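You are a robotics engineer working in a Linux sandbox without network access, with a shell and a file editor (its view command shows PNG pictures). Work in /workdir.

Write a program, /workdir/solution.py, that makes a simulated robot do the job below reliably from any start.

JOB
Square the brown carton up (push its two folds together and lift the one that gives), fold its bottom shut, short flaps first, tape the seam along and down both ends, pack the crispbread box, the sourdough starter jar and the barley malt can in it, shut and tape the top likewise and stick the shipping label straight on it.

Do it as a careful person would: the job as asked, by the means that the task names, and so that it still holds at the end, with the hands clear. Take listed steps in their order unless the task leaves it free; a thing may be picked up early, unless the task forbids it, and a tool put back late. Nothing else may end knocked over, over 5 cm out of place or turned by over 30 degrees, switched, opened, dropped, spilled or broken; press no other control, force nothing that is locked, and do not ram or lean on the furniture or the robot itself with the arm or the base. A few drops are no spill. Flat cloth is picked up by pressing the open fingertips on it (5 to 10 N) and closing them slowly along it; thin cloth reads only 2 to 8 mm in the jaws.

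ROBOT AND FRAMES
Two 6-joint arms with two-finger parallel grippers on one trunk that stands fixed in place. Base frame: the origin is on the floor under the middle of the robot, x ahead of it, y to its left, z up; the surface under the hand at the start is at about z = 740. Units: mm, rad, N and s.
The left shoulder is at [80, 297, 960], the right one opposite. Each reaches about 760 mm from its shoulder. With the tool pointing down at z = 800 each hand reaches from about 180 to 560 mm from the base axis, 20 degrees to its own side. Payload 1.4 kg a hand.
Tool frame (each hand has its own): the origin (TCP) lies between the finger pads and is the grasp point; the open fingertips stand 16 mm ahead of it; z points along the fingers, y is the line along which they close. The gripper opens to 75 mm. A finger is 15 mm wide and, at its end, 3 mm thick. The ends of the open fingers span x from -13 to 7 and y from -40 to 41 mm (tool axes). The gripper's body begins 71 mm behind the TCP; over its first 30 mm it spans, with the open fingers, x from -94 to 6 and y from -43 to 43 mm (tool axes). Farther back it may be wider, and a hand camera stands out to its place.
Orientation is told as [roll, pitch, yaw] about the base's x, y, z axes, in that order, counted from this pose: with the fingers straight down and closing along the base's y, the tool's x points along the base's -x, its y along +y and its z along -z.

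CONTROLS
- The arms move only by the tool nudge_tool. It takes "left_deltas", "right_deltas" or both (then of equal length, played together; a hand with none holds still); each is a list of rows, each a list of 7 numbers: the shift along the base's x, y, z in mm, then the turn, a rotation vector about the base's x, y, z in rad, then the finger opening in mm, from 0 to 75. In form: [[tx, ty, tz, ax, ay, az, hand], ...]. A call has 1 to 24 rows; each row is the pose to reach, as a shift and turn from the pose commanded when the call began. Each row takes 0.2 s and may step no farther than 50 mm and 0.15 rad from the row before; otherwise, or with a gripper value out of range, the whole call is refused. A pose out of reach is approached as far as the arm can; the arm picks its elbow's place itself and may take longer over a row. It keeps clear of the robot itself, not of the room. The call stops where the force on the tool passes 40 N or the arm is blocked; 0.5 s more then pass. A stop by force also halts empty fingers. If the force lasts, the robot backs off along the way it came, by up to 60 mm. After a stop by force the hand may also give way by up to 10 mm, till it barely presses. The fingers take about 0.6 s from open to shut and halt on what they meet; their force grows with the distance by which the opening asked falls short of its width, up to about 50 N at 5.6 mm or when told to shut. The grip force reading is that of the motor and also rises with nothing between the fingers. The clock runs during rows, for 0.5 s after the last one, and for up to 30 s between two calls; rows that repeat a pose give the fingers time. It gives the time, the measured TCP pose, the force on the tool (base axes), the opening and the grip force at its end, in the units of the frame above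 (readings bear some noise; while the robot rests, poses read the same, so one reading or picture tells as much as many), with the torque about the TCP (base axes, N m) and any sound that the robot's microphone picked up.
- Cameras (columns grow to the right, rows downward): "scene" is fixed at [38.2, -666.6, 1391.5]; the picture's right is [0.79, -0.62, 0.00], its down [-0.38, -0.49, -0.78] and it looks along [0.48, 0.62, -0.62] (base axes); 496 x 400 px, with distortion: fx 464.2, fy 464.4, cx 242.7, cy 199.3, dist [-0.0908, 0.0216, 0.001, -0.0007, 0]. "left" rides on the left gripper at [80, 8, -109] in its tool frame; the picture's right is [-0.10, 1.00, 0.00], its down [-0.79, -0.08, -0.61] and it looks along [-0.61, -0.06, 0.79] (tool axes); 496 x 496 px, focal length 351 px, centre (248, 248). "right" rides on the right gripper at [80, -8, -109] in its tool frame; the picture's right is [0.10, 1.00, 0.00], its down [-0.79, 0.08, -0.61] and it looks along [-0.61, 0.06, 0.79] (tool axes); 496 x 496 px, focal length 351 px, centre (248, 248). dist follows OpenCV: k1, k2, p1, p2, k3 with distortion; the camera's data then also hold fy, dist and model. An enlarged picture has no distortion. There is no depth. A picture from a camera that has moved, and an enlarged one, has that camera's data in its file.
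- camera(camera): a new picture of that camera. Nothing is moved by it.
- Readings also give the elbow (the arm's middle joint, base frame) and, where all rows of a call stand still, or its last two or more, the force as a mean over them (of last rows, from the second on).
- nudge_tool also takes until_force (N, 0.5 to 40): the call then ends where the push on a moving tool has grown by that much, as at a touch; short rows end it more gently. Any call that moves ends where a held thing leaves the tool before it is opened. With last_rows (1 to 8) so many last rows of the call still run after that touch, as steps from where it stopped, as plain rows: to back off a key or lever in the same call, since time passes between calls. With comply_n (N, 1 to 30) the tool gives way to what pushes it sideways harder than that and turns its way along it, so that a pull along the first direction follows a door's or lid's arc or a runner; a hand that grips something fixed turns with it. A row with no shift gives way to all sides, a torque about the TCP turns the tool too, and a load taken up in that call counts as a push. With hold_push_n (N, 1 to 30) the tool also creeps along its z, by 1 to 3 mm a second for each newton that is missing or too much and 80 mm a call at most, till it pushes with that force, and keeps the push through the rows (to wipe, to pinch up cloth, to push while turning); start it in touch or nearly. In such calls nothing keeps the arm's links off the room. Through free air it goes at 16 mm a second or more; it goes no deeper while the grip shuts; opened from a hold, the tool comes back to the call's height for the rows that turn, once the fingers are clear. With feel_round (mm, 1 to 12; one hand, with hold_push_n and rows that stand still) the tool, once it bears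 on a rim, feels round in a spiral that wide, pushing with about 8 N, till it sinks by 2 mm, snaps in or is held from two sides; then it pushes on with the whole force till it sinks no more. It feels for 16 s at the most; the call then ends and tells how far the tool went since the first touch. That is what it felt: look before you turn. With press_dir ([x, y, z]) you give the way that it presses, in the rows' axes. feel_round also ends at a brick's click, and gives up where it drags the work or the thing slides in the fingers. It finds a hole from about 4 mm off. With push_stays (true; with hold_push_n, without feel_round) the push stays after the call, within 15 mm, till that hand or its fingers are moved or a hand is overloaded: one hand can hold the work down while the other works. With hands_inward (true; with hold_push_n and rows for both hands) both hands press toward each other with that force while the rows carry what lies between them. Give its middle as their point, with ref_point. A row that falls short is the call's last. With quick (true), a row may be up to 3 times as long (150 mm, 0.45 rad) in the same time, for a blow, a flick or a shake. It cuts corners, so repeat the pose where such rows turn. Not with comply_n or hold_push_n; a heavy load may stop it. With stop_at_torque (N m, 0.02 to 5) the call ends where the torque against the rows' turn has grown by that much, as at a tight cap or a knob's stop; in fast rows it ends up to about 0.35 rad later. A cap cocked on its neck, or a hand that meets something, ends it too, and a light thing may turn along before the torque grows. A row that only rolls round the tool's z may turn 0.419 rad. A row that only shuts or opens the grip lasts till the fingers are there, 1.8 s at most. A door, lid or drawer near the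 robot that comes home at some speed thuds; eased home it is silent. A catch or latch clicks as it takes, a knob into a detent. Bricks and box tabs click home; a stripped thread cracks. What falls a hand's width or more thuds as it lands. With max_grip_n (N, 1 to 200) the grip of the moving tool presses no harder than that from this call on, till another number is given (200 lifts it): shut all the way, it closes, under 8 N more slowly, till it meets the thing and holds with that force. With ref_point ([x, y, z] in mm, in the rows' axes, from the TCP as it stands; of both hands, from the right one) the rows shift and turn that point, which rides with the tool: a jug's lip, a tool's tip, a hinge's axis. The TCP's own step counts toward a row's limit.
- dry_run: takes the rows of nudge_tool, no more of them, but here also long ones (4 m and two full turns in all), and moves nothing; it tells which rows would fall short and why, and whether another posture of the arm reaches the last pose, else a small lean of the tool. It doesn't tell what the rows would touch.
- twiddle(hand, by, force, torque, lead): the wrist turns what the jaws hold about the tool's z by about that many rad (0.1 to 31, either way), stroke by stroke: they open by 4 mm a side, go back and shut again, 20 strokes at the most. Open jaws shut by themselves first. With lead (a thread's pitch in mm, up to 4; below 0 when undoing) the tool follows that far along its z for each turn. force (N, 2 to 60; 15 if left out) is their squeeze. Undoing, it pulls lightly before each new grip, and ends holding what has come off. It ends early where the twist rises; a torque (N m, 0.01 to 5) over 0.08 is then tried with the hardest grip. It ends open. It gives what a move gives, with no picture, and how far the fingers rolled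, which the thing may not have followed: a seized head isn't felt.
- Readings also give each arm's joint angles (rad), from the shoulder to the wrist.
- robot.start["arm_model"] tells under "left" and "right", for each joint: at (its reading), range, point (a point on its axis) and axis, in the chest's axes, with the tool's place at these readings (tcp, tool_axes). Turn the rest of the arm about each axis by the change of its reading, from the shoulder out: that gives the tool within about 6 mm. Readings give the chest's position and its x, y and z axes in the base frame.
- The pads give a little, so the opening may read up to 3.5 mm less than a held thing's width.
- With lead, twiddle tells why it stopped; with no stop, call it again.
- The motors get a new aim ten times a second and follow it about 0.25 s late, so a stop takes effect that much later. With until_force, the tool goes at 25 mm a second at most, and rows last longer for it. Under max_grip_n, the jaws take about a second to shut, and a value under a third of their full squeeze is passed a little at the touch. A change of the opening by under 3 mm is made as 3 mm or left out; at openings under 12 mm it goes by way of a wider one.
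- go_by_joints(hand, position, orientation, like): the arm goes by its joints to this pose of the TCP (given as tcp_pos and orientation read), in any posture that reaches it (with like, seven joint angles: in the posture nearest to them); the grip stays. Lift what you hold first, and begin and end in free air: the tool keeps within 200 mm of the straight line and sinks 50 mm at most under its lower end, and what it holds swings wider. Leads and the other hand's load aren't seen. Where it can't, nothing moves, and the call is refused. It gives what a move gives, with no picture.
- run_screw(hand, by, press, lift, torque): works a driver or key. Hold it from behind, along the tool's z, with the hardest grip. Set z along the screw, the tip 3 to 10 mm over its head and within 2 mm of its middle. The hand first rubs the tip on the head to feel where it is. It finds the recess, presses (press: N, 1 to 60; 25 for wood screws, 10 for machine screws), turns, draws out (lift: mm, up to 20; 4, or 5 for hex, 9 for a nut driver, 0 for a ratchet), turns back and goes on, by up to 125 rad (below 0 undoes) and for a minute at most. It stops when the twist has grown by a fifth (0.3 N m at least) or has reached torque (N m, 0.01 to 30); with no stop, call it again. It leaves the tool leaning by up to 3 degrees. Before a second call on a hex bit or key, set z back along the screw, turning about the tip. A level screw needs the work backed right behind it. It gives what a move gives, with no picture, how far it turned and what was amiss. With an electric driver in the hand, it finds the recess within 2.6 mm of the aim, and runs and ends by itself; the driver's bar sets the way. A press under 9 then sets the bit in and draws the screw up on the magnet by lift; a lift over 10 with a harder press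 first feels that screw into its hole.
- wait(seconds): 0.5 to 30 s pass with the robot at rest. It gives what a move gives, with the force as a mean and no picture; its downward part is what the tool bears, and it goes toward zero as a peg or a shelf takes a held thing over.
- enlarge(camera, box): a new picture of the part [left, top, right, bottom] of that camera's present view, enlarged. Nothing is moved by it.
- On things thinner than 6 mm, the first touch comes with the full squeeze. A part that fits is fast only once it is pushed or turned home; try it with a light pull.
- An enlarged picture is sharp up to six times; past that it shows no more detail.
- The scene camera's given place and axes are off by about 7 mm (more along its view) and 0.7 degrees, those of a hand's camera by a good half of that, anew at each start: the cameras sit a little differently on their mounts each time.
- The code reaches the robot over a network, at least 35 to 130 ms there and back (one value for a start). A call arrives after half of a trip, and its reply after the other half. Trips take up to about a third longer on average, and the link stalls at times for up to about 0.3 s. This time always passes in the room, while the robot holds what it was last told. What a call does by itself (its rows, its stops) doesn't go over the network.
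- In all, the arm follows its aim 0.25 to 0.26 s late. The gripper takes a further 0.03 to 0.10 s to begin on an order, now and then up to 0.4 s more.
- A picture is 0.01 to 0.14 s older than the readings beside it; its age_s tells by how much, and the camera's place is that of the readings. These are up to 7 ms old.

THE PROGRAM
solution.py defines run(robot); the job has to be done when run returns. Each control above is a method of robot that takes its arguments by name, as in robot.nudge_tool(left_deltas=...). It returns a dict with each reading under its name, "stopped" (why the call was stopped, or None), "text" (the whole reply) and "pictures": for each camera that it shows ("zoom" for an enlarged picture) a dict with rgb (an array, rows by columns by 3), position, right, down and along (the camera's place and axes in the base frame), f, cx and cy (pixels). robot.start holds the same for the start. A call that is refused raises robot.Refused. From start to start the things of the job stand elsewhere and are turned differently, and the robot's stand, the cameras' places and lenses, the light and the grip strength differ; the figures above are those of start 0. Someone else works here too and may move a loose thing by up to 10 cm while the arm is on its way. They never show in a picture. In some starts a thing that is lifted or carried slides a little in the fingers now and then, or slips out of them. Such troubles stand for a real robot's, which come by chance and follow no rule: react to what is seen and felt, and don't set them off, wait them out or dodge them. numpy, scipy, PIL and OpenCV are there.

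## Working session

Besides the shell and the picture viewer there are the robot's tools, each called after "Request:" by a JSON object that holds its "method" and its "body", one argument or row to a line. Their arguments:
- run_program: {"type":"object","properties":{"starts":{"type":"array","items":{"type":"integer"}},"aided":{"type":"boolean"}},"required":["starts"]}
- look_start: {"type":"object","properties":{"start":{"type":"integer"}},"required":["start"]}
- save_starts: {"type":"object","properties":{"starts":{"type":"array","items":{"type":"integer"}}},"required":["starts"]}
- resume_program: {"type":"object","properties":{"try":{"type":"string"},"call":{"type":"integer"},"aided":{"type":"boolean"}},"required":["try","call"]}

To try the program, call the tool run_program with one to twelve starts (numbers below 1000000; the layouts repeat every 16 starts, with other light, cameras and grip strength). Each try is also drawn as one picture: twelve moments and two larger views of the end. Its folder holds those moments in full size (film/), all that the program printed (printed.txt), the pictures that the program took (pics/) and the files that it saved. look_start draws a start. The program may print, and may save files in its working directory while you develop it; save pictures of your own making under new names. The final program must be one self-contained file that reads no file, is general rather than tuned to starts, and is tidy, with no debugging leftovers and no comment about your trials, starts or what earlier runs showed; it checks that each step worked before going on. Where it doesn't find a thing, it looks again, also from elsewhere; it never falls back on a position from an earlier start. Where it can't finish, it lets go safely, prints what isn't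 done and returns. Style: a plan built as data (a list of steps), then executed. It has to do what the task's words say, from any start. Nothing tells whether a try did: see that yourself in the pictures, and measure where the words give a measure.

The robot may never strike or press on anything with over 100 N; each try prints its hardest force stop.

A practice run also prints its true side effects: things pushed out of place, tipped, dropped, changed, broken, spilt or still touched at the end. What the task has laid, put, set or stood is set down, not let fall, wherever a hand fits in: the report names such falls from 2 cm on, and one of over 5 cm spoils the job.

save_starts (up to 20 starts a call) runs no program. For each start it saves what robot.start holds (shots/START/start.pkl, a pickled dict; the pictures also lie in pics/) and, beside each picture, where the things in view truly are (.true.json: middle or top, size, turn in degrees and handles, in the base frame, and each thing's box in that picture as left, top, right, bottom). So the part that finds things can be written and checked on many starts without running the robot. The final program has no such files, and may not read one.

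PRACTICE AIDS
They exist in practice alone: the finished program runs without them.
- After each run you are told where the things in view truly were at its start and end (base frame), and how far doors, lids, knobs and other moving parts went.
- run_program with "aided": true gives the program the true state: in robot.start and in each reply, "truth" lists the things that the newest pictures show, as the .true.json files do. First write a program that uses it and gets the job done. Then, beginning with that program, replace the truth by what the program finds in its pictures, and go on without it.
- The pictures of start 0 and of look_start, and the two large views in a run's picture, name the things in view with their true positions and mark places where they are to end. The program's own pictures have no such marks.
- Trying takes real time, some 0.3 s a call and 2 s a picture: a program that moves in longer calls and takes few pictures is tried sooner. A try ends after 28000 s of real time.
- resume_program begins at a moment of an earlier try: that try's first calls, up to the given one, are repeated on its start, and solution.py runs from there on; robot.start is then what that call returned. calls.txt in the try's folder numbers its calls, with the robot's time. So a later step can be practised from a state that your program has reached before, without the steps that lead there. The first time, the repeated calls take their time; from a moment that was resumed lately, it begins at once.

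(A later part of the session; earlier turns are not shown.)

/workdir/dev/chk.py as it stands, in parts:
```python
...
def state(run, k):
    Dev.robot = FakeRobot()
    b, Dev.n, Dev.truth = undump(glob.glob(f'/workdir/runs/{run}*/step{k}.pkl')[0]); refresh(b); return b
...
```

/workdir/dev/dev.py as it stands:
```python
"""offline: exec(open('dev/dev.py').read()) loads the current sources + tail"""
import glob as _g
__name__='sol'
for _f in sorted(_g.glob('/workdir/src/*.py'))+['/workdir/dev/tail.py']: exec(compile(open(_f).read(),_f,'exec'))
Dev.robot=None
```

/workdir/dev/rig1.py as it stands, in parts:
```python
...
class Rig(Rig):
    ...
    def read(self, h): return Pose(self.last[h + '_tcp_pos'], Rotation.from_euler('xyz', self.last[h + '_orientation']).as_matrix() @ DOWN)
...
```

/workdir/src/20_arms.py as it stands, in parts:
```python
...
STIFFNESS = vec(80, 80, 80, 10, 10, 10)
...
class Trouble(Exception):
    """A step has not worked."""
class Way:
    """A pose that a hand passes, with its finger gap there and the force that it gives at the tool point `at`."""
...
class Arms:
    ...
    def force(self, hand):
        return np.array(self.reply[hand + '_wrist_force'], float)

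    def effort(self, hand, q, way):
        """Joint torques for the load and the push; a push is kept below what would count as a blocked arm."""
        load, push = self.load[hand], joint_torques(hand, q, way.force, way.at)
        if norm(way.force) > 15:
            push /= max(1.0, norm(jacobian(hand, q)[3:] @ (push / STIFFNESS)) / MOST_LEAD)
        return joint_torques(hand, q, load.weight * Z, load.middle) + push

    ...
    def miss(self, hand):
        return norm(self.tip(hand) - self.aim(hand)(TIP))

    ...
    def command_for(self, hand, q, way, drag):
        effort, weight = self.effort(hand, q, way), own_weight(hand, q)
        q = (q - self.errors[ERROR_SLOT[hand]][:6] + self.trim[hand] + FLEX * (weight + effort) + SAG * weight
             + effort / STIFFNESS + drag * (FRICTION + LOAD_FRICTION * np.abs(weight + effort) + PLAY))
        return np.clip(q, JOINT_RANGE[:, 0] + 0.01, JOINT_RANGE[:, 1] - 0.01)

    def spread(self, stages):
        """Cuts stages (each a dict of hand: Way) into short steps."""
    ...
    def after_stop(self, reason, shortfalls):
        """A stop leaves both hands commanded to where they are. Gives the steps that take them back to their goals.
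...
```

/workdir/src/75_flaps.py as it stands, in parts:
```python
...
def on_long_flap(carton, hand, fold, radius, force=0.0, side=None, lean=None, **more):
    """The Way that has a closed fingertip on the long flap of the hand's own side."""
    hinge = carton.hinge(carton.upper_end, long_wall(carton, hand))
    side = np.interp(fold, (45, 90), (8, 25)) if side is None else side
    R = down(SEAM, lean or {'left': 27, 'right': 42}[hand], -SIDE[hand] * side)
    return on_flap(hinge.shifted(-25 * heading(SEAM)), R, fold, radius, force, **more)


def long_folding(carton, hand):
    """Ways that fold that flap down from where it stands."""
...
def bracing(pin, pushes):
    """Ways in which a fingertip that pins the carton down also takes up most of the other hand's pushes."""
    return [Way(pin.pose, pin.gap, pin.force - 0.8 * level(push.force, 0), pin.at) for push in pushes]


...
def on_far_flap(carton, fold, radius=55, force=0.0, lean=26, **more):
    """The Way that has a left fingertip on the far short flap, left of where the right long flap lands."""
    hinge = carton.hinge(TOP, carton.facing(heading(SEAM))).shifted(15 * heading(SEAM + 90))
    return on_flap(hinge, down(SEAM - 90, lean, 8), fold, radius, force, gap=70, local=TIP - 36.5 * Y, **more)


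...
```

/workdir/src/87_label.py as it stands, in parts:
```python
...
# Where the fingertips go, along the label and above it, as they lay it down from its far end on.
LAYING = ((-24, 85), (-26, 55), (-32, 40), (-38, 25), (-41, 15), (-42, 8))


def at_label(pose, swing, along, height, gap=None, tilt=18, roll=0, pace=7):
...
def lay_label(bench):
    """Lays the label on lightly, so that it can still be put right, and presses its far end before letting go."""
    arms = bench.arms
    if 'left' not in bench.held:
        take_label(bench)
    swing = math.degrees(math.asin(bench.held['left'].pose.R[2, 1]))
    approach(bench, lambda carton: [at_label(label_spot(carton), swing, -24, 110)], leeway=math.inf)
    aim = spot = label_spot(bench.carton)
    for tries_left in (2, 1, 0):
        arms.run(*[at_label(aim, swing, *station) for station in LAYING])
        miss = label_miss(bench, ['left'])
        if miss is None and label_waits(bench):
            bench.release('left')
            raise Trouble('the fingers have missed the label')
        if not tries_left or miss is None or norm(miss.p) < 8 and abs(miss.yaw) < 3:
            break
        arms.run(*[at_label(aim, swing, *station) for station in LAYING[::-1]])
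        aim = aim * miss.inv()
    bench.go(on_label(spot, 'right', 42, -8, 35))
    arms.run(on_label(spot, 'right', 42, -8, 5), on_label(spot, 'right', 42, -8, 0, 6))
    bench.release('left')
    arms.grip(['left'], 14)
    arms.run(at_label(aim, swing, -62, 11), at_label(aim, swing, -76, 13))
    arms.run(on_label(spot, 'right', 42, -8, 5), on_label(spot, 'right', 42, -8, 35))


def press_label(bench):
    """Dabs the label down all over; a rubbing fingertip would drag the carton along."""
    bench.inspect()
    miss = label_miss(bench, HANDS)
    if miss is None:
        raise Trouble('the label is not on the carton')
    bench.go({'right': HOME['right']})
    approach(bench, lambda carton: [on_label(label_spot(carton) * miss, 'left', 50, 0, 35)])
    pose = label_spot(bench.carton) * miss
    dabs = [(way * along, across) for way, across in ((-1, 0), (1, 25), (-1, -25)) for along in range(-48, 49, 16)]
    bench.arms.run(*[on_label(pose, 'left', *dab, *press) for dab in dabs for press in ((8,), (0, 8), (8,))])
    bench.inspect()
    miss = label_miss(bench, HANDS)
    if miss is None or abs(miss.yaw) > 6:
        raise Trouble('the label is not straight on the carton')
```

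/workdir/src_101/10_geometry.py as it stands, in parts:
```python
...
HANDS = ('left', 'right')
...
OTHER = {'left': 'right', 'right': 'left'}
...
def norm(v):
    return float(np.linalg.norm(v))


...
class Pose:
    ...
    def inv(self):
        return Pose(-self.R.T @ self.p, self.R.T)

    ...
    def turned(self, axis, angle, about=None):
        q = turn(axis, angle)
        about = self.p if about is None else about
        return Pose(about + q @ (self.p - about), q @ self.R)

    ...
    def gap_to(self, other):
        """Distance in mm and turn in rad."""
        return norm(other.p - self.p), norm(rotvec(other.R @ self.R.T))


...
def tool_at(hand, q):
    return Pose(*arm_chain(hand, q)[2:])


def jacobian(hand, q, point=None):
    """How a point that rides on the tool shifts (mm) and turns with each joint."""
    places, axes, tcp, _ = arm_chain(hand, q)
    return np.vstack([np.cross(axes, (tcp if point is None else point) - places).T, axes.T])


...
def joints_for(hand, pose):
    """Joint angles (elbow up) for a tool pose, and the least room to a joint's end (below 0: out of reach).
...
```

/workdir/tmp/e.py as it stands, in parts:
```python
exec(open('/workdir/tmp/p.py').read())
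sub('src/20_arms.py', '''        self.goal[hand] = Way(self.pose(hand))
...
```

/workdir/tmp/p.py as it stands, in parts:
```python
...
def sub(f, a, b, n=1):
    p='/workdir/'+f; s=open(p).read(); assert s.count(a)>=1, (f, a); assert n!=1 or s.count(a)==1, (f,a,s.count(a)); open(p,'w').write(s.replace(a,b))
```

```bash
cd /workdir; cat > tmp/e1.py <<'EOF'
exec(open('/workdir/tmp/p.py').read())
f='src/87_label.py'
sub(f, "for tries_left in (2, 1, 0):", "for tries_left in (1, 0):")
sub(f, "miss is None or norm(miss.p) < 8 and abs(miss.yaw) < 3:", "miss is None or abs(miss.yaw) < CROOKED:")
sub(f, """for station in LAYING[::-1]])
        aim = aim * miss.inv()""", """for station in (*LAYING[::-1], (-24, 130))])
        aim = aim.turned(Z, -miss.yaw)""")
sub(f, "abs(miss.yaw) > 6:", "abs(miss.yaw) > CROOKED:")
sub(f, "(-42, 8))\n", "(-42, 8))\nCROOKED = 7.0\n")
EOF
python3 tmp/e1.py; cat src/75_flaps.py; sed -n '/== step 15/,/== step 16/p' runs/104_start25/log.txt | cut -c1-230
```

```text
# ---------------------------------------------------------------- folding the flaps

# How far a flap is folded in, how far from its hinge it is pushed, and how hard.
LONG_FOLD = ((3, 66, 3), (15, 65, 5.5), (30, 63, 6), (45, 60, 6.5), (60, 56, 7.5), (75, 52, 9), (91, 50, 13))
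SHORT_FOLD = ((10, 58, 3), (30, 57, 4), (50, 56, 4.5), (70, 55, 5), (90, 55, 5.5), (107, 55, 5.5))
PINCHED = 10.0


def on_flap(hinge, R, fold, radius, force=0.0, out=0.0, gap=0, local=TIP, pace=8, rest=0):
    """The Way that has a fingertip on the outside of a flap, or `out` from it."""
    outward = vec(-cos(fold), 0, sin(fold))
    point = hinge(radius * vec(sin(fold), 0, cos(fold)) + (CARD / 2 + 3 + out) * outward)
    return Way(placed(point, R, local), gap, -force * hinge.R @ outward, local, pace, rest)


def pinching(carton, wall, yaw):
    """Ways in which one finger folds a short flap in, the jaws press it back against its wall, and they leave it."""
    hinge = carton.hinge(carton.upper_end, wall)
    yaw += wrap(bearing(hinge.R[:, 1]) - yaw, 180)
    hinge, R = hinge.shifted(-25 * heading(yaw)), down(yaw, 10)
    inner = np.sign(R[:, 1] @ hinge.R[:, 0]) * Y

    def way(fold, radius=55, force=0.0, gap=62, lean=10, **more):
        return on_flap(hinge, down(yaw, lean), fold, radius, force, gap=gap, local=TIP + (gap / 2 + 1.5) * inner, **more)

    folding = [way(0, 100, out=20, lean=20), way(0, 60, out=12, pace=15)] + [way(*station) for station in SHORT_FOLD]
    pressing = [way(124, force=5, gap=58), way(140, force=3.5, gap=48), way(155, force=2, gap=38), way(167, gap=26),
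                Way(placed(hinge((3.5, 0, -52)), R), 16, pace=8)]
    leaving = [way(167, gap=26, rest=2), way(155, gap=38), way(140, gap=50), way(124), way(100), way(90, out=90, lean=20, pace=25)]
    return folding, pressing, leaving


def together(**ways):
    """Stages out of a list of Ways for each hand."""
    return [dict(zip(ways, stage)) for stage in zip(*ways.values())]


def crease(bench, pinches):
    """Hands that have folded short flaps in press them right back, so that they stay down."""
    arms = bench.arms
    arms.run(*together(**{hand: pressing for hand, (_, pressing, _) in pinches.items()}))
    arms.grip(pinches, 0, PINCHED)
    gaps = [arms.opening(hand) for hand in pinches]
    arms.run(*together(**{hand: leaving for hand, (_, _, leaving) in pinches.items()}))
    if max(abs(gap - PINCHED) for gap in gaps) > 4:
        raise Trouble('the fingers have not pinched the short flap against its wall')


def fold_short_flaps(bench):
    def pinches(carton):
        return {hand: pinching(carton, carton.facing(s * Y), 0) for hand, s in SIDE.items()}

    bring_round(bench, 90)
    bench.arms.run(*approach(bench, lambda carton: together(**{hand: ways[0] for hand, ways in pinches(carton).items()}))[1:])
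    crease(bench, pinches(bench.carton))
    bench.inspect(bench.carton.with_flaps(SHORT_WALLS, CREASED).doubting(fold=5))


def long_wall(carton, hand):
    """The long wall on the hand's own side."""
    return carton.facing(SIDE[hand] * heading(SEAM + 90))


def on_long_flap(carton, hand, fold, radius, force=0.0, side=None, lean=None, **more):
    """The Way that has a closed fingertip on the long flap of the hand's own side."""
    hinge = carton.hinge(carton.upper_end, long_wall(carton, hand))
    side = np.interp(fold, (45, 90), (8, 25)) if side is None else side
    R = down(SEAM, lean or {'left': 27, 'right': 42}[hand], -SIDE[hand] * side)
    return on_flap(hinge.shifted(-25 * heading(SEAM)), R, fold, radius, force, **more)


def long_folding(carton, hand):
    """Ways that fold that flap down from where it stands."""
    start = carton.upper_flaps[long_wall(carton, hand)]
    start *= start > 12
    return [on_long_flap(carton, hand, start, 75, out=25), on_long_flap(carton, hand, start, 66, out=8, pace=12),
            *[on_long_flap(carton, hand, fold, radius, force * min(1.0, (fold - start) / (start + 1)))
              for fold, radius, force in LONG_FOLD if fold > start]]


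def feels_down(bench, hand, fold):
    """Whether the fingertip is where it would be on its long flap, folded that far at least."""
    carton = bench.carton
    inward, _, up = carton.hinge(carton.upper_end, long_wall(carton, hand)).inv()(bench.arms.tip(hand))
    return 30 < math.hypot(inward, up) < FLAP and fold < math.degrees(math.atan2(inward, up + 5)) + 10 < 108


def check_down(bench, hand, fold=78):
    if not feels_down(bench, hand, fold):
        raise Trouble(f'the {hand} long flap does not go down')


def bracing(pin, pushes):
    """Ways in which a fingertip that pins the carton down also takes up most of the other hand's pushes."""
    return [Way(pin.pose, pin.gap, pin.force - 0.8 * level(push.force, 0), pin.at) for push in pushes]


def fold_second_long_flap(bench, hand):
    """The other fingertip keeps its flap and the carton down while this hand folds; then both leave."""
    arms, carton, other = bench.arms, bench.carton, OTHER[hand]
    pushes, pin = long_folding(carton, hand), on_long_flap(carton, other, 91, 48, 21, lean=30)
    arms.run(*together(**{hand: pushes, other: bracing(pin, pushes)})[1:])
    check_down(bench, hand)
    arms.run(*[{each: on_long_flap(carton, each, fold, radius, force, 25, 30, out=out) for each in HANDS}
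               for fold, radius, force, out in ((88, 50, 6, 0), (70, 50, 3, 0), (55, 52, 0, 0), (45, 55, 0, 10), (35, 65, 0, 40))])
    loose = [(carton.upper_end, wall) for wall in LONG_WALLS]
    if bench.inspect(carton.with_flaps(LONG_WALLS, SPRUNG).doubting(3, loose)).upper_flaps[LONG_WALLS].min() < 35:
        raise Trouble('the long flaps do not stay folded')


def fold_long_flaps(bench):
    """One after the other; for the first, the other fingertip backs the carton low on its own flap."""
    bring_round(bench)
    standing = [hand for hand in HANDS if bench.carton.upper_flaps[long_wall(bench.carton, hand)] < 35]
    if not standing:
        return
    first, second = OTHER[standing[0]], standing[0]

    def stages(carton):
        pushes = long_folding(carton, first)
        stops = [on_long_flap(carton, second, 0, 75, 0, 33, out=25), on_long_flap(carton, second, 0, 30, 0, 33, out=8, pace=12)]
        stops += [on_long_flap(carton, second, 2, 30, norm(push.force[:2]), 33) for push in pushes[2:]]
        return together(**{first: pushes, second: stops})

    bench.arms.run(*approach(bench, stages)[1:], {second: on_long_flap(bench.carton, second, 0, 35, 0, 33, out=12)})
    check_down(bench, first)
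    fold_second_long_flap(bench, second)


def on_far_flap(carton, fold, radius=55, force=0.0, lean=26, **more):
    """The Way that has a left fingertip on the far short flap, left of where the right long flap lands."""
    hinge = carton.hinge(TOP, carton.facing(heading(SEAM))).shifted(15 * heading(SEAM + 90))
    return on_flap(hinge, down(SEAM - 90, lean, 8), fold, radius, force, gap=70, local=TIP - 36.5 * Y, **more)


def fold_top_flaps(bench):
    """The goods leave room to crease only the near short flap; the left hand keeps the far one down for the long flap."""
    arms = bench.arms

    def near(carton):
        return pinching(carton, carton.facing(-heading(SEAM)), SEAM + 90)

    def folding(carton):
        far = [on_far_flap(carton, 0, 100, lean=35, out=20), on_far_flap(carton, 0, 60, out=12, pace=15)]
        return together(right=near(carton)[0], left=far + [on_far_flap(carton, *station) for station in SHORT_FOLD])

    if bench.carton.upper_flaps[LONG_WALLS].max() > 20:
        fold_long_flaps(bench)
        return
    bring_round(bench)
    arms.run(*approach(bench, folding)[1:])
    pin = on_far_flap(bench.carton, 100, 55, 24)
    arms.run({'left': pin})
    crease(bench, {'right': near(bench.carton)})
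    carton = bench.put(bench.carton.with_flaps(SHORT_WALLS, CREASED))
    ways = long_folding(carton, 'right')
    bench.go({'right': ways[0]})
    arms.run(*together(right=ways, left=bracing(pin, ways))[1:-2])
    for push in [on_long_flap(carton, 'right', 60, 56, force) for force in (10, 13)]:
        if not feels_down(bench, 'right', 57):
            arms.run(*together(right=[push], left=bracing(pin, [push])))
    check_down(bench, 'right', 55)
    arms.run({'left': Way(pin.pose)}, {'left': Way(pin.pose.shifted(60 * heading(SEAM + 20) + 75 * Z), pace=15)})
    arms.run(*together(right=ways[-2:]))
    check_down(bench, 'right')
    bench.go({'left': long_folding(bench.put(carton.with_flaps(long_wall(carton, 'right'), 90)), 'left')[0]})
    fold_second_long_flap(bench, 'left')
== step 15 after call 367 clock 639.4 real 1260 fold the top flaps
[368]  r tip=[272.5 -275.6 986.1] e=[-2.0 -1.1 0.7] eR=[0.2 0.0 -0.1] F=[2.7 0.4 0.6] gap=62.0
[372] see carton [451.7 35.5 792.5] yaw 32.5 fold 89 flaps [[90, 90, 90, 90], [0, 0, 0, 0]] | err [1.1 -0.1 0.5] 0.3deg fold 87 bb=90? fb=90? lb=91 rb=90 m=0.92 moved 0
    goods crispbread box [-4.5 -0.2 29.0] [447.0, 33.0, 777.0] y-58.0 t0
    goods sourdough starter jar [77.4 42.2 35.0] [493.0, 113.0, 783.0] y31.0 t0
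    goods barley malt can [49.9 -21.0 34.0] [504.0, 45.0, 782.0] y-79.0 t0
[373]  l tip=[526.9 102.6 837.1] e=[3.9 3.1 4.6] eR=[0.6 -0.7 0.6] F=[-1.1 -0.6 9.8] gap=70.2
[373]  r tip=[390.1 -33.4 822.2] e=[0.7 0.0 -5.6] eR=[-0.4 -0.6 0.7] F=[1.5 3.0 4.1] gap=62.2
[378]  l tip=[527.5 103.6 838.7] e=[5.2 4.4 -0.3] eR=[1.7 -1.2 0.8] F=[-4.7 -1.6 17.6] gap=70.3
[379]  r tip=[378.1 -42.1 792.6] e=[3.5 1.2 5.2] eR=[0.1 -0.9 0.3] F=[-2.1 -1.7 -0.6] gap=14.0
[380]  r tip=[376.7 -42.8 792.3] e=[2.2 0.6 5.0] eR=[-0.3 -0.7 0.7] F=[-3.7 -3.2 -0.5] gap=9.0
[382]  r tip=[392.8 -32.1 937.0] e=[2.5 0.5 2.8] eR=[0.5 -0.6 0.2] F=[-7.1 -4.4 -3.7] gap=0.0
[387]  l tip=[528.8 104.1 839.3] e=[6.4 4.8 0.2] eR=[2.5 -1.7 1.1] F=[-3.5 1.2 18.3] gap=70.2
[387]  r tip=[444.5 1.2 873.4] e=[-4.0 3.6 -1.8] eR=[0.1 -0.0 0.5] F=[2.0 -1.1 6.0] gap=0.0
[392]  l tip=[562.4 145.6 918.3] e=[3.4 -0.4 4.0] eR=[-0.1 -1.0 0.3] F=[-8.6 1.6 -1.4] gap=70.2
[394]  r tip=[454.7 1.0 852.2] e=[7.8 0.3 4.9] eR=[0.1 -1.6 -0.9] F=[-3.6 -0.2 13.9] gap=0.0
[395]  l tip=[559.2 145.8 915.2] e=[0.4 -0.1 1.0] eR=[-0.1 0.0 -0.3] F=[-6.8 0.7 -1.6] gap=0.0
  [401] >> stopped in row 1 (right hand): the arm was blocked (hand on something outside); the commanded pose is now the measured one
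  [407] >> stopped in row 2 (right hand): the arm was blocked (hand on something outside); the commanded pose is now the measured one
  [412] >> stopped in row 1 (right hand): the arm was blocked (hand on something outside); the commanded pose is now the measured one
  [418] >> stopped in row 1 (right hand): the arm was blocked (hand on something outside); the commanded pose is now the measured one
[418]  l tip=[411.8 42.9 848.7] e=[0.0 0.0 0.0] eR=[0.0 0.0 0.0] F=[-1.8 2.1 3.5] gap=0.0
[418]  r tip=[458.9 2.1 849.2] e=[0.0 0.0 0.0] eR=[0.0 0.0 0.0] F=[-0.3 -0.6 3.6] gap=0.0
TROUBLE 15 Trouble('stopped in row 1 (right hand): the arm was blocked (hand on something outside)') after_stop:494 < run:477 < run_stages:2620 < fold_second_long_flap:1978 < fold_top_flaps:2043
[418]  true [451.8 36.7 792.0] ex[84 54  0] ey[  0   0 100] yaw 32.7 fold 88 bbf=90 btf=90 fbf=90 ftf=90 lbf=91 ltf=94 rbf=90 rtf=90
Could not fold the top flaps: stopped in row 1 (right hand): the arm was blocked (hand on something outside).
== recover after call 418
[419]  l tip=[412.0 42.9 849.0] e=[0.2 -0.0 0.3] eR=[0.0 0.0 0.0] F=[-1.8 1.0 2.4] gap=0.0
[420]  l tip=[378.2 54.3 931.6] e=[0.2 2.2 -0.9] eR=[0.2 -0.1 0.2] F=[0.1 1.5 -3.5] gap=0.0
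[421]  r tip=[459.6 2.0 855.1] e=[0.7 -0.5 4.9] eR=[0.2 -0.4 0.0] F=[1.1 0.1 1.0] gap=0.0
[422]  r tip=[444.9 -37.2 926.8] e=[-2.1 -3.2 -4.4] eR=[-1.2 0.2 -0.2] F=[-0.4 1.8 -2.4] gap=0.0
[429] see carton [451.8 36.9 792.5] yaw 32.7 fold 88 flaps [[90, 90, 90, 90], [53, 92, 54, 92]] | err [0.0 0.2 0.5] 0.0deg fold 88 bb=90 bt=53 fb=90 ft=53 lb=91 lt=94 rb=90? rt=89 m=0.97 moved 1
   recovered; held {} packed {'sourdough starter jar', 'crispbread box', 'barley malt can'}
== step 15 after call 429 clock 728.2 real 1434 fold the top flaps
   least room step 15 0.10 r J4
== step 16 after call 429 clock 728.2 real 1434 fetch the tape gun for the top
```

```bash
cd /workdir; sed -n '/^class Arms/,/^class Router/p' src/20_arms.py
```

```text
class Arms:
    """Moves both hands to true poses, allowing for the joints' errors, friction and give."""

    def __init__(self, robot):
        self.robot = robot
        self.reply = robot.start
        self.errors, self.doubt = first_errors()
        self.load = {hand: Load() for hand in HANDS}
        self.gap = {hand: float(np.clip(self.reply[hand + '_finger_gap'], 0, 75)) for hand in HANDS}
        self.sent, self.goal, self.drag, self.trim = {}, {}, {}, {}
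        self.most_grip = dict.fromkeys(HANDS, FULL_GRIP)
        self.adrift = set()
        self.heard = ''
        for hand in HANDS:
            self.take_stock(hand)

    def take_stock(self, hand):
        """The hand is commanded to where it is."""
        self.sent[hand] = self.reading(hand)
        self.drag[hand], self.trim[hand] = np.zeros(6), np.zeros(6)
        self.goal[hand] = Way(self.sent[hand])
        self.goal[hand] = Way(self.pose(hand), None, -self.load[hand].weight * Z, self.load[hand].middle)

    def call(self, control, **arguments):
        reply = getattr(self.robot, control)(**arguments)
        if 'left_tcp_pos' in reply:
            self.reply = reply
        if control not in ('camera', 'enlarge'):
            self.heard += ' '.join(re.findall(r'heard: (.*)', reply['text'])) + ' '
        return reply

    def reading(self, hand):
        angles = Rotation.from_euler('xyz', self.reply[hand + '_orientation'])
        return Pose(self.reply[hand + '_tcp_pos'], angles.as_matrix() @ DOWN)

    def opening(self, hand):
        return self.reply[hand + '_finger_gap']

    def force(self, hand):
        return np.array(self.reply[hand + '_wrist_force'], float)

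    def effort(self, hand, q, way):
        """Joint torques for the load and the push; a push is kept below what would count as a blocked arm."""
        load, push = self.load[hand], joint_torques(hand, q, way.force, way.at)
        if norm(way.force) > 15:
            push /= max(1.0, norm(jacobian(hand, q)[3:] @ (push / STIFFNESS)) / MOST_LEAD)
        return joint_torques(hand, q, load.weight * Z, load.middle) + push

    def give(self, hand, way):
        """How far the command has to lie beyond the pose for the load and the push."""
        q = joints_for(hand, way.pose)[0]
        return jacobian(hand, q)[:3] @ (self.effort(hand, q, way) / STIFFNESS)

    def bent_joints(self, hand):
        """The joint angles as read, with the links' bend but without the zeros' errors."""
        q = joints_for(hand, self.reading(hand))[0]
        return q - FLEX * (own_weight(hand, q) + self.effort(hand, q, self.goal[hand])) - PLAY * self.drag[hand]

    def pose(self, hand):
        return true_tool(hand, self.bent_joints(hand), self.errors)

    def joints(self, hand, pose):
        return joints_for(hand, footing(hand, self.errors).inv() * pose)

    def room(self, hand, pose):
        return self.joints(hand, pose)[1]

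    def tip(self, hand):
        return self.pose(hand)(TIP)

    def aim(self, hand):
        return self.goal[hand].pose

    def miss(self, hand):
        return norm(self.tip(hand) - self.aim(hand)(TIP))

    def on_tool(self, hand, gap=None):
        gap = max(self.gap[hand], self.opening(hand)) if gap is None else gap
        return np.vstack([hand_balls(hand, gap), self.load[hand].balls])

    def command_for(self, hand, q, way, drag):
        effort, weight = self.effort(hand, q, way), own_weight(hand, q)
        q = (q - self.errors[ERROR_SLOT[hand]][:6] + self.trim[hand] + FLEX * (weight + effort) + SAG * weight
             + effort / STIFFNESS + drag * (FRICTION + LOAD_FRICTION * np.abs(weight + effort) + PLAY))
        return np.clip(q, JOINT_RANGE[:, 0] + 0.01, JOINT_RANGE[:, 1] - 0.01)

    def spread(self, stages):
        """Cuts stages (each a dict of hand: Way) into short steps."""
        last, gaps, steps = dict(self.goal), dict(self.gap), []
        for stage in stages:
            count = 1
            for hand, way in stage.items():
                shift, angle = last[hand].pose.gap_to(way.pose)
                push = norm(self.give(hand, way) - self.give(hand, Way(way.pose, None, last[hand].force, last[hand].at)))
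                count = max(count, math.ceil(max(shift / way.pace, angle / min(0.13, 0.04 + way.pace / 400), push / 22) - 0.01))
                gaps[hand] = gaps[hand] if way.gap is None else way.gap
            for i in range(count + max(way.rest for way in stage.values())):
                share = min(1.0, (i + 1) / count)
                steps.append({hand: last[hand].toward(way, share, gaps[hand]) for hand, way in stage.items()})
            last.update(stage)
        return steps

    def first_of(self, steps):
        """As many steps as one call takes: a push that grows much within a call would count as a blocked arm."""
        before = {hand: self.give(hand, self.goal[hand]) for hand in HANDS}
        for count, step in enumerate(steps[1:24], 1):
            if any(norm(self.give(hand, way) - before[hand]) > 36 for hand, way in step.items()):
                return steps[:count]
        return steps[:24]

    def rows_for(self, steps):
        """For each row and each hand that it moves: the pose to command, the Way and the joints' drag."""
        sent, drag, rows = dict(self.sent), dict(self.drag), []
        joints = {hand: self.joints(hand, self.aim(hand))[0] for hand in HANDS}
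        for number, step in enumerate(steps):
            wanted, count = {}, 1
            for hand, way in step.items():
                q, room = self.joints(hand, way.pose)
                if room < -0.2:
                    raise Trouble(f'the {hand} hand cannot reach {way.pose.p.round()}')
                drag[hand] = np.clip(drag[hand] + (q - joints[hand]) / 0.002, -1, 1)
                joints[hand] = q
                wanted[hand] = tool_at(hand, self.command_for(hand, q, way, drag[hand]))
                shift, angle = sent[hand].gap_to(wanted[hand])
                count = max(count, math.ceil(max(shift / 49, angle / 0.147)))
            rows += [(number, {hand: (sent[hand].toward(wanted[hand], (i + 1) / count), step[hand], drag[hand])
                               for hand in step}) for i in range(count)]
            sent.update(wanted)
        return rows

    def deltas(self, hand, rows):
        """The hand's rows for the robot, and its state after each of them."""
        sent, way = self.sent[hand], self.goal[hand]
        states = [(sent, Way(way.pose, self.gap[hand], way.force, way.at), self.drag[hand])]
        for _, row in rows:
            states.append(row.get(hand, states[-1]))
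        return [[*map(float, pose.p - sent.p), *map(float, rotvec(pose.R @ sent.R.T)), float(way.gap)]
                for pose, way, _ in states[1:]], states

    def run(self, *stages, **options):
        """Takes the hands through the stages."""
        steps, shortfalls = self.spread(stages), 0
        while steps:
            rows = self.rows_for(self.first_of(steps))
            while len(rows) > 24:
                rows = [row for row in rows if row[0] < rows[24][0]] or rows[:24]
            moves = {hand: self.deltas(hand, rows) for hand in HANDS if any(hand in row for _, row in rows)}
            reply = self.call('nudge_tool', **{hand + '_deltas': move[0] for hand, move in moves.items()}, **options)
            short = {hand: (int(row), float(by)) for hand, row, by in
                     re.findall(r'(\w+) hand out of reach.*?row (\d+).*?short by ([\d.]+)', reply['text'])}
            last = [int(row) for row in re.findall(r'row (\d+)', reply['stopped'] or '')]
            last = min(last + [row for row, _ in short.values()] + [len(rows)])
            for hand, (_, states) in moves.items():
                self.sent[hand], self.goal[hand], self.drag[hand] = states[last]
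                self.gap[hand] = self.goal[hand].gap
                if hand in short:
                    step = states[last - 1][0].gap_to(self.sent[hand])[0]
                    self.sent[hand] = self.sent[hand].toward(states[last - 1][0], short[hand][1] / max(step, short[hand][1], 1))
                    self.adrift.add(hand)
            steps = steps[rows[last - 1][0] + 1:]
            if reply['stopped']:
                steps = self.after_stop(reply['stopped'], shortfalls) + steps
            shortfalls += bool(short or reply['stopped'])
            if shortfalls > 6:
                raise Trouble('the arms cannot go that way')

    def after_stop(self, reason, shortfalls):
        """A stop leaves both hands commanded to where they are. Gives the steps that take them back to their goals.

        Card that leaves the fingers is no trouble, nor is an arm that lags once, or lags behind a push that is meant.
        """
        goals = dict(self.goal)
        for hand in HANDS:
            self.take_stock(hand)
        self.adrift.update(HANDS)
        loaded = any(self.load[hand].weight and f'{hand} hand' in reason for hand in HANDS)
        pushing = any(norm(way.force) > 10 and f'{hand} hand' in reason for hand, way in goals.items())
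        if not ('left the tool' in reason and not loaded or 'blocked' in reason and shortfalls < 1 + 2 * pushing):
            raise Trouble(reason.split(';')[0])
        return self.spread([goals])

    def grip(self, hands, gap, width=0.0, force=FULL_GRIP):
        """Sets the fingers, and waits till they are there, have met something that wide or stand still."""
        limit = {'max_grip_n': force} if any(self.most_grip[hand] != force for hand in hands) else {}
        self.most_grip.update(dict.fromkeys(hands, force))
        for _ in range(5):
            before = {hand: self.opening(hand) for hand in hands}
            self.run({hand: Way(way.pose, gap, way.force, way.at, rest=2) for hand, way in self.goal.items() if hand in hands}, **limit)
            if all(abs(self.opening(hand) - gap) < width + 2 or abs(self.opening(hand) - before[hand]) < 0.5 for hand in hands):
                break

    def ease_off(self):
        """Ends all pushes, and draws the hands a little away from where they work."""
        for hand in sorted(HANDS, key=lambda hand: self.load[hand].weight):
            pose, along = self.pose(hand), self.pose(hand).R[:, 2]
            self.run({hand: Way(pose, pace=15, rest=1)})
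            if self.load[hand].balls.size:
                shifts = [100 * Z, 50 * Z]
            else:
                shifts = [35 * Z - 60 * along, -60 * along, 40 * Z, -25 * along]
                if self.opening(hand) > self.gap[hand] + 1.5:
                    self.grip([hand], min(75.0, self.opening(hand) + 35))
            reachable = [pose.shifted(shift) for shift in shifts if self.room(hand, pose.shifted(shift)) > 0.03]
            self.run(*[{hand: Way(away, pace=12)} for away in reachable[:1]])

    def settle(self, *hands):
        """In free air: takes out the error that the joints' friction has left."""
        for _ in range(2):
            hands = [hand for hand in hands if self.miss(hand) > 2]
            for hand in hands:
                miss = self.joints(hand, self.aim(hand))[0] - self.joints(hand, self.pose(hand))[0]
                miss = np.where(np.abs(miss) > 0.0025, miss, 0).clip(-0.02, 0.02)
                self.trim[hand] = self.trim[hand] + np.where(miss * self.drag[hand] < 0, miss / 2, miss)
                self.drag[hand] = np.where(miss, np.sign(miss), self.drag[hand])
            if hands:
                self.run({hand: Way(self.aim(hand), rest=1) for hand in hands})

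    def regain(self):
        """In free air: makes sure again of the commanded pose after rows that fell short."""
        for hand in sorted(self.adrift):
            self.take_stock(hand)
            pose = self.sent[hand]
            try:
                self.call('go_by_joints', hand=hand, position=list(map(float, pose.p)),
                          orientation=list(map(float, Rotation.from_matrix(pose.R @ DOWN).as_euler('xyz'))),
                          like=list(map(float, self.reply[hand + '_joint angles'])))
            except self.robot.Refused:
                continue
            self.adrift.discard(hand)


# ---------------------------------------------------------------- free ways through the room

BODY = [(Pose((45, 0, 780)), vec(115, 425, 88)), (Pose((30, 0, 880)), vec(70, 400, 25))] \
    + [(Pose(FOOT[hand]), vec(62, 62, 60)) for hand in HANDS]
HOME = {hand: Pose((235, 325 * SIDE[hand], 965), down(-12 * SIDE[hand], 3)) for hand in HANDS}


def block(pose, low, high):
    """A box as its middle's pose and its half sizes."""
    return pose * Pose((vec(*low) + high) / 2), (vec(*high) - low) / 2


def off_block(middles, radii, pose, half):
    out = np.abs(pose.inv()(middles)) - half
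    return (np.linalg.norm(np.maximum(out, 0), axis=-1) + np.minimum(out.max(-1), 0) - radii).min(-1)


def off_balls(middles, radii, others, other_radii):
    apart = np.linalg.norm(middles[..., :, None, :] - others[..., None, :, :], axis=-1)
    return (apart - radii[:, None] - other_radii).min((-1, -2))


def joint_line(stations):
    """Joint angles in small steps through the stations."""
    line = [stations[0]]
    for start, end in zip(stations, stations[1:]):
        count = max(1, math.ceil(np.max(np.abs(end - start) / vec(0.07, 0.07, 0.07, 0.1, 0.1, 0.12))))
        line += [start + (end - start) * (i + 1) / count for i in range(count)]
    return np.array(line)


class Router:
```

```bash
cd /workdir; grep -n "MOST_LEAD" src/*.py; grep -h "was blocked" runs/09[0-9]*/log.txt runs/10*/log.txt | cut -c1-80 | wc -l; for f in runs/10[1-4]*/log.txt; do echo $f $(grep "was blocked" $f | grep '>>' | cut -c1-40 | tr -d '\n'); done; sed -n 396,420p runs/104_start25/calls.txt | cut -c1-250
cat > tmp/t6.py <<'EOF'
exec(open('/workdir/dev/chk.py').read())
b = state('104_start25', 15); c = b.carton
for hand in HANDS:
    other = OTHER[hand]
    pushes, pin = long_folding(c, hand), on_long_flap(c, other, 91, 48, 21, lean=30)
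    for w in bracing(pin, pushes):
        q = joints_for(other, w.pose)[0]; e = b.arms.effort(other, q, w) / STIFFNESS; J = jacobian(other, q)
        print(other, w.force.round(1), 'joint lead', e.round(2), 'rot %.2f' % norm(J[3:] @ e), 'pos %.0f' % norm(J[:3] @ e), 'cmd', ['%.2f' % v for v in tool_at(other, b.arms.command_for(other, q, w, np.zeros(6))).gap_to(w.pose)])
w = on_far_flap(c, 100, 55, 24); other = 'left'
q = joints_for(other, w.pose)[0]; e = b.arms.effort(other, q, w) / STIFFNESS; J = jacobian(other, q)
print(other, w.force.round(1), 'joint lead', e.round(2), 'rot %.2f' % norm(J[3:] @ e), 'pos %.0f' % norm(J[:3] @ e), 'cmd', ['%.2f' % v for v in tool_at(other, b.arms.command_for(other, q, w, np.zeros(6))).gap_to(w.pose)])
EOF
python3 tmp/t6.py
```

```text
src/20_arms.py:11:MOST_LEAD = 0.52
src/20_arms.py:112:            push /= max(1.0, norm(jacobian(hand, q)[3:] @ (push / STIFFNESS)) / MOST_LEAD)
29
runs/101_start16/log.txt
runs/101_start17/log.txt [407] >> stopped in row 3 (right hand) [417] >> stopped in row 1 (right hand)
runs/102_start23/log.txt
runs/102_start43/log.txt
runs/102_start44/log.txt
runs/102_start45/log.txt
runs/103_start23/log.txt
runs/104_start24/log.txt
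runs/104_start25/log.txt [401] >> stopped in row 1 (right hand) [407] >> stopped in row 2 (right hand) [412] >> stopped in row 1 (right hand) [418] >> stopped in row 1 (right hand)
runs/104_start39/log.txt
runs/104_start61/log.txt
396 689.1 s nudge_tool
397 691.1 s nudge_tool
398 693.5 s nudge_tool
399 694.5 s nudge_tool
400 695.3 s nudge_tool
401 696.6 s nudge_tool
402 697.4 s nudge_tool
403 698.2 s nudge_tool
404 699.0 s nudge_tool
405 699.8 s nudge_tool
406 700.8 s nudge_tool
407 702.3 s nudge_tool
408 703.1 s nudge_tool
409 703.9 s nudge_tool
410 704.6 s nudge_tool
411 705.5 s nudge_tool
412 706.8 s nudge_tool
413 707.6 s nudge_tool
414 708.4 s nudge_tool
415 709.2 s nudge_tool
416 710.0 s nudge_tool
417 710.8 s nudge_tool
418 712.1 s nudge_tool
419 713.1 s nudge_tool
420 715.3 s nudge_tool
right [  0.2  -0.3 -21. ] joint lead [-0.   0.1  0.1  0.2  0.1 -0. ] rot 0.38 pos 124 cmd ['129.72', '0.46']
right [  0.2  -0.3 -21. ] joint lead [-0.   0.1  0.1  0.2  0.1 -0. ] rot 0.38 pos 124 cmd ['129.72', '0.46']
right [ -1.1   1.7 -21. ] joint lead [ 0.   0.1  0.1  0.2  0.1 -0. ] rot 0.38 pos 122 cmd ['127.96', '0.45']
right [ -2.1   3.3 -21. ] joint lead [ 0.   0.1  0.1  0.2  0.1 -0. ] rot 0.37 pos 122 cmd ['127.53', '0.45']
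right [ -2.    3.2 -21. ] joint lead [ 0.   0.1  0.1  0.2  0.1 -0. ] rot 0.37 pos 122 cmd ['127.53', '0.45']
right [ -1.8   2.8 -21. ] joint lead [ 0.   0.1  0.1  0.2  0.1 -0. ] rot 0.37 pos 122 cmd ['127.57', '0.45']
right [ -1.4   2.2 -21. ] joint lead [ 0.   0.1  0.1  0.2  0.1 -0. ] rot 0.38 pos 122 cmd ['127.73', '0.45']
right [ -0.8   1.3 -21. ] joint lead [ 0.   0.1  0.1  0.2  0.1 -0. ] rot 0.38 pos 123 cmd ['128.23', '0.45']
right [  0.3  -0.5 -21. ] joint lead [-0.   0.1  0.1  0.2  0.2 -0. ] rot 0.38 pos 124 cmd ['129.91', '0.46']
left [ -0.2   0.3 -21. ] joint lead [-0.   0.1  0.1  0.3 -0.  -0. ] rot 0.49 pos 151 cmd ['147.36', '0.52']
left [ -0.2   0.3 -21. ] joint lead [-0.   0.1  0.1  0.3 -0.  -0. ] rot 0.49 pos 151 cmd ['147.36', '0.52']
left [  1.1  -1.7 -21. ] joint lead [ 0.   0.1  0.1  0.2 -0.1 -0. ] rot 0.43 pos 133 cmd ['130.23', '0.46']
left [  2.1  -3.3 -21. ] joint lead [ 0.   0.1  0.1  0.2 -0.1 -0. ] rot 0.38 pos 119 cmd ['117.06', '0.40']
left [  2.   -3.2 -21. ] joint lead [ 0.   0.1  0.1  0.2 -0.1 -0. ] rot 0.38 pos 120 cmd ['117.72', '0.41']
left [  1.8  -2.8 -21. ] joint lead [ 0.   0.1  0.1  0.2 -0.1 -0. ] rot 0.39 pos 124 cmd ['121.12', '0.42']
left [  1.4  -2.2 -21. ] joint lead [ 0.   0.1  0.1  0.2 -0.1 -0. ] rot 0.41 pos 129 cmd ['125.93', '0.44']
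left [  0.8  -1.3 -21. ] joint lead [ 0.   0.1  0.1  0.2 -0.  -0. ] rot 0.44 pos 137 cmd ['134.03', '0.47']
left [ -0.3   0.5 -21. ] joint lead [-0.   0.1  0.1  0.3 -0.  -0. ] rot 0.50 pos 153 cmd ['148.66', '0.53']
left [  3.4   2.4 -23.6] joint lead [-0.   0.1  0.1  0.1  0.1 -0. ] rot 0.34 pos 119 cmd ['111.72', '0.36']
```

```bash
cd /workdir; sed -n '/^class Way/,/^class Arms/p' src/20_arms.py; cat > tmp/e1.py <<'EOF'
exec(open('/workdir/tmp/p.py').read())
f='src/20_arms.py'
sub(f, "steps = self.after_stop(reply['stopped'], shortfalls) + steps", "steps = self.after_stop(reply['stopped'], shortfalls, steps)")
sub(f, "def after_stop(self, reason, shortfalls):", "def after_stop(self, reason, shortfalls, steps):")
sub(f, """Gives the steps that take them back to their goals.

        Card that leaves the fingers is no trouble, nor is an arm that lags once, or lags behind a push that is meant.
""", """Gives the steps that take them back to their goals and on.

        Card that leaves the fingers is no trouble, nor is an arm that lags once. A push that makes it lag is eased.
""")
sub(f, """        pushing = any(norm(way.force) > 10 and f'{hand} hand' in reason for hand, way in goals.items())
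        if not ('left the tool' in reason and not loaded or 'blocked' in reason and shortfalls < 1 + 2 * pushing):
            raise Trouble(reason.split(';')[0])
        return self.spread([goals])
""", """        pushing = [hand for hand in HANDS if norm(goals[hand].force) > 10 and f'{hand} hand' in reason and 'blocked' in reason]
        if not ('left the tool' in reason and not loaded or 'blocked' in reason and shortfalls < (4 if pushing else 1)):
            raise Trouble(reason.split(';')[0])
        goals, *steps = [{hand: Way(way.pose, way.gap, way.force * (0.9 if hand in pushing else 1), way.at, way.pace, way.rest)
                          for hand, way in step.items()} for step in [goals] + steps]
        return self.spread([goals]) + steps
""")
EOF
python3 tmp/e1.py; grep -n "after_stop" dev/*.py; cat src/80_tape.py
```

```text
class Way:
    """A pose that a hand passes, with its finger gap there and the force that it gives at the tool point `at`."""

    def __init__(self, pose, gap=None, force=NO_FORCE, at=TIP, pace=35.0, rest=0):
        self.pose, self.gap, self.force, self.at, self.pace, self.rest = pose, gap, force, at, pace, rest

    def toward(self, other, share, gap):
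        weights = vec((1 - share) * norm(self.force), share * norm(other.force)) + 1e-9
        return Way(self.pose.toward(other.pose, share), gap, self.force + share * (other.force - self.force),
                   weights @ [self.at, other.at] / weights.sum())


class Load:
    """What a hand carries: its weight, its middle of mass and balls that cover it, in tool axes."""

    def __init__(self, weight=0.0, middle=NO_FORCE, balls=()):
        self.weight, self.middle, self.balls = weight, middle, np.reshape(balls, (-1, 4))


class Arms:


# ---------------------------------------------------------------- the tape gun

GUN_GRIP = {'right': Pose((-115, HANDLE_Y, 3), tool_axes(vec(sin(35), 0, -cos(35)), -X)),
            'left': Pose((-50, HANDLE_Y, 0), tool_axes(vec(sin(10), 0, cos(10)), X))}
HANDOVER = placed(vec(420, -140, 1110), turn(Y, 45) @ turn(X, 90), vec(-75, HANDLE_Y, 0))


def hand_over(bench, giver):
    """The other hand takes the gun by its handle from the opposite side."""
    arms, taker = bench.arms, OTHER[giver]
    bench.go({giver: HANDOVER * bench.held[giver].pose.inv()}, pace=25)
    bench.go({taker: Way(backed_off(HANDOVER * GUN_GRIP[taker], 70), 60)})
    gun = bench.look_in_hand(giver, HANDS)
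    crowding = 68 - abs(gun.pose.inv().p[0] - GUN_GRIP[taker].p[0])
    shift = np.clip(crowding, 0, 3 if taker == 'left' else 22) * SIDE[taker] * X
    grip = arms.pose(giver) * gun.pose * GUN_GRIP[taker].shifted(shift)
    arms.run({taker: Way(backed_off(grip, 35), pace=15)}, {taker: Way(grip, pace=10, rest=1)})
    arms.settle(taker)
    arms.grip([taker], 0, GUN.width)
    taken = bench.grips(taker, GUN)
    if taken:
        bench.hold(taker, gun, arms.pose(taker).inv() * arms.pose(giver) * gun.pose)
        bench.release(giver)
        arms.run({hand: Way(arms.aim(hand)) for hand in HANDS})
    arms.grip(bench.free, 60)
    arms.run({hand: Way(backed_off(arms.aim(hand), 70), pace=15) for hand in bench.free})
    if not taken:
        raise Trouble('the fingers have missed the tape gun')


def pick_gun(bench):
    bench.go({'left': HOME['left']})
    take(bench, 'right', bench.things[GUN.name], GUN_GRIP['right'], 60)
    bench.lift('right', 75)
    bench.look_in_hand('right', ['right'])


def put_gun_back(bench):
    def astray():
        shift, angle = bench.things[GUN.name].pose.gap_to(home)
        return shift > 25 or angle > 0.25

    if 'left' in bench.held:
        hand_over(bench, 'left')
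        bench.go({'left': HOME['left']})
    home = bench.homes[GUN.name]
    if not bench.held and astray():
        pick_gun(bench)
    if bench.held:
        bench.go({'right': home.shifted(45 * Z) * bench.held['right'].pose.inv()}, pace=25)
        bench.arms.run({'right': Way(home.shifted(22 * Z) * bench.look_in_hand('right', ['right']).pose.inv(), pace=8)})
        set_down(bench, 'right', home, 60)
        bench.look(bench.things[GUN.name], ['right'])
    if astray():
        raise Trouble('the tape gun is not back in its place')


def fetch_gun(bench):
    """The right hand picks the gun up and gives it to the left one, once the carton stands ready."""
    if 'right' in bench.held or not at_site(bench):
        put_gun_back(bench)
        bring_round(bench)
    if not bench.held:
        pick_gun(bench)
        hand_over(bench, 'right')


# The roller's middle is that far from the lid's middle when it is on an end wall, and that high when it is on the lid.
ON_END, ON_LID, TAIL = LONG / 2 + CARD + 12, 12.0, 46.0
GUN_TILT = ((-100, -20, 60, 100, ON_END, ON_END + 45), (-84, -96, -115, -127, -135, -122))


class Stroke:
    """Runs the gun's roller up the far end, along the seam and down the near end, in the lid's axes.

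    The arm gives so much that a hard-pressed roller would shoot round the edges, so it eases off there.
    """

    def __init__(self, bench):
        self.arms, self.lid, self.gun = bench.arms, bench.carton.lid(), bench.held['left'].pose
        self.torn = False

    def way(self, along, height, forward=0.0, downward=0.0, pace=8):
        R = self.lid.R @ turn(Y, -np.interp(along, *GUN_TILT)) @ turn(X, -90)
        return Way(placed(self.lid((along, 0, height)), R, ROLLER) * self.gun.inv(), None,
                   self.lid.R @ vec(forward, 0, -downward), self.gun(ROLLER), pace)

    def roll(self, *stations):
        """Takes the roller through the stations and tells how far along and how high it then is."""
        self.arms.run(*[{'left': self.way(*station)} for station in stations])
        return self.lid.inv()((self.arms.pose('left') * self.gun)(ROLLER))[::2]

    def begin(self):
        along, _ = self.roll((-ON_END - 14, -TAIL, 0, 0, 15), (-ON_END - 3, -TAIL, 0, 0, 4), (-ON_END, -TAIL, 5.5))
        if abs(along + ON_END) > 20:
            raise Trouble('the roller does not find the far end')
        self.lid = self.lid * Pose((along + ON_END) * X)
        self.roll((-ON_END, -10, 5.5), (-ON_END - 2, -8), (-ON_END - 2, 8), (12 - ON_END, ON_LID + 9), (-101, ON_LID + 4, 0, 0, 4))
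        if 'rip' not in self.arms.heard:
            raise Trouble('the tape does not take on the far end')
        if self.roll((-101, ON_LID, 0, 7), (-85, ON_LID, 0.8, 7))[0] < -105:
            raise Trouble('the roller does not come onto the lid')
        self.along_lid(-60, -28)

    def along_lid(self, *stations):
        along, height = self.roll(*[(along, ON_LID, 0.8, 7) for along in stations])
        if abs(along - stations[-1]) > 25 or abs(height - ON_LID) > 20:
            raise Trouble('the roller does not run along the lid')

    def finish(self):
        self.roll((103, ON_LID, 0.8, 5.5))
        for beyond in range(3, 25, 3):
            along, height = self.roll((ON_END + beyond, -14, 0, 0, 4))
            if along > ON_END:
                break
        else:
            raise Trouble('the roller does not come over the near edge')
        self.roll((ON_END + 4, min(height, -17), 0, 0, 4), (ON_END, min(height, -17), -5.5), (ON_END, -TAIL, -5.5))
        self.torn = 'snap' in self.arms.heard
        self.roll((ON_END + 15, -TAIL), (ON_END + 40, 0, 0, 0, 15), (ON_END + 45, 75, 0, 0, 15))


def straddling(carton, height, gap, force=0.0, pace=5):
    """The Way that has the right hand's open fingertips on both long flaps."""
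    lid = carton.lid()
    return {'right': Way(placed(lid((66, 0, height + 2)), down(lid.yaw + 180, 40)), gap, -force * Z, pace=pace)}


def pinning(carton, height, force=0.0, pace=10):
    """The Way that has the right hand's closed fingertips on the lid, beside the tape."""
    lid = carton.lid()
    return {'right': Way(placed(lid((-5, 58, height + 2)), down(lid.yaw + 158, 20, 40)), 0, -force * Z, pace=pace)}


def tape(bench):
    """The right hand keeps the flaps shut, and later the carton still, while the left one lays the tape."""
    arms = bench.arms
    approach(bench, lambda carton: [{**straddling(carton, 75, 66), 'left': Stroke(bench).way(-ON_END - 25, 50)}])
    bench.look_in_hand('left', ['right'])
    carton, stroke = bench.carton, Stroke(bench)
    arms.run(*[straddling(carton, *station) for station in ((42, 66, 0, 12), (25, 62, 8), (8, 54, 14), (0, 50, 22))])
    if arms.tip('right')[2] > carton.lid().p[2] + 12:
        raise Trouble('the flaps do not shut')
    bench.put(carton.with_flaps(range(4), 90))
    arms.heard = ''
    stroke.begin()
    arms.run(straddling(carton, 0, 50), straddling(carton, 40, 50, pace=15))
    bench.go({'right': Way(HOME['right'], 0)})
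    stroke.along_lid(20, 60, 92)
    bench.go(pinning(carton, 40))
    arms.run(pinning(carton, 6), pinning(carton, 0, 18, 4))
    stroke.finish()
    arms.run(pinning(carton, 0), pinning(carton, 40))
    bench.go({'right': HOME['right']})
    if stroke.torn:
        raise Trouble('the tape has torn on the way')


def check_tape(bench):
    """The flaps stay shut, and tape shows along the seam and down the near end, wherever these are in view."""
    carton = bench.inspect()

    def shades(view, strip):
        spots = [[(along, across, height) for across in (-12, -6, 6, 12)] for along, height in strip]
        return bench.eyes.shade([view], carton.lid()(spots), 'orange').mean(1)

    seam = np.fmax.reduce([shades(view, [(along, 1) for along in range(-90, 91, 10)]) for view in bench.sights])
    end = shades(bench.sights[-1], [(LONG / 2 + CARD, -drop) for drop in (15, 25, 35)])
    if carton.upper_flaps.min() < 80 or np.sum(seam < 0.5) > 2 or np.all(end < 0.4):
        raise Trouble('the seam is not taped from end to end')
```

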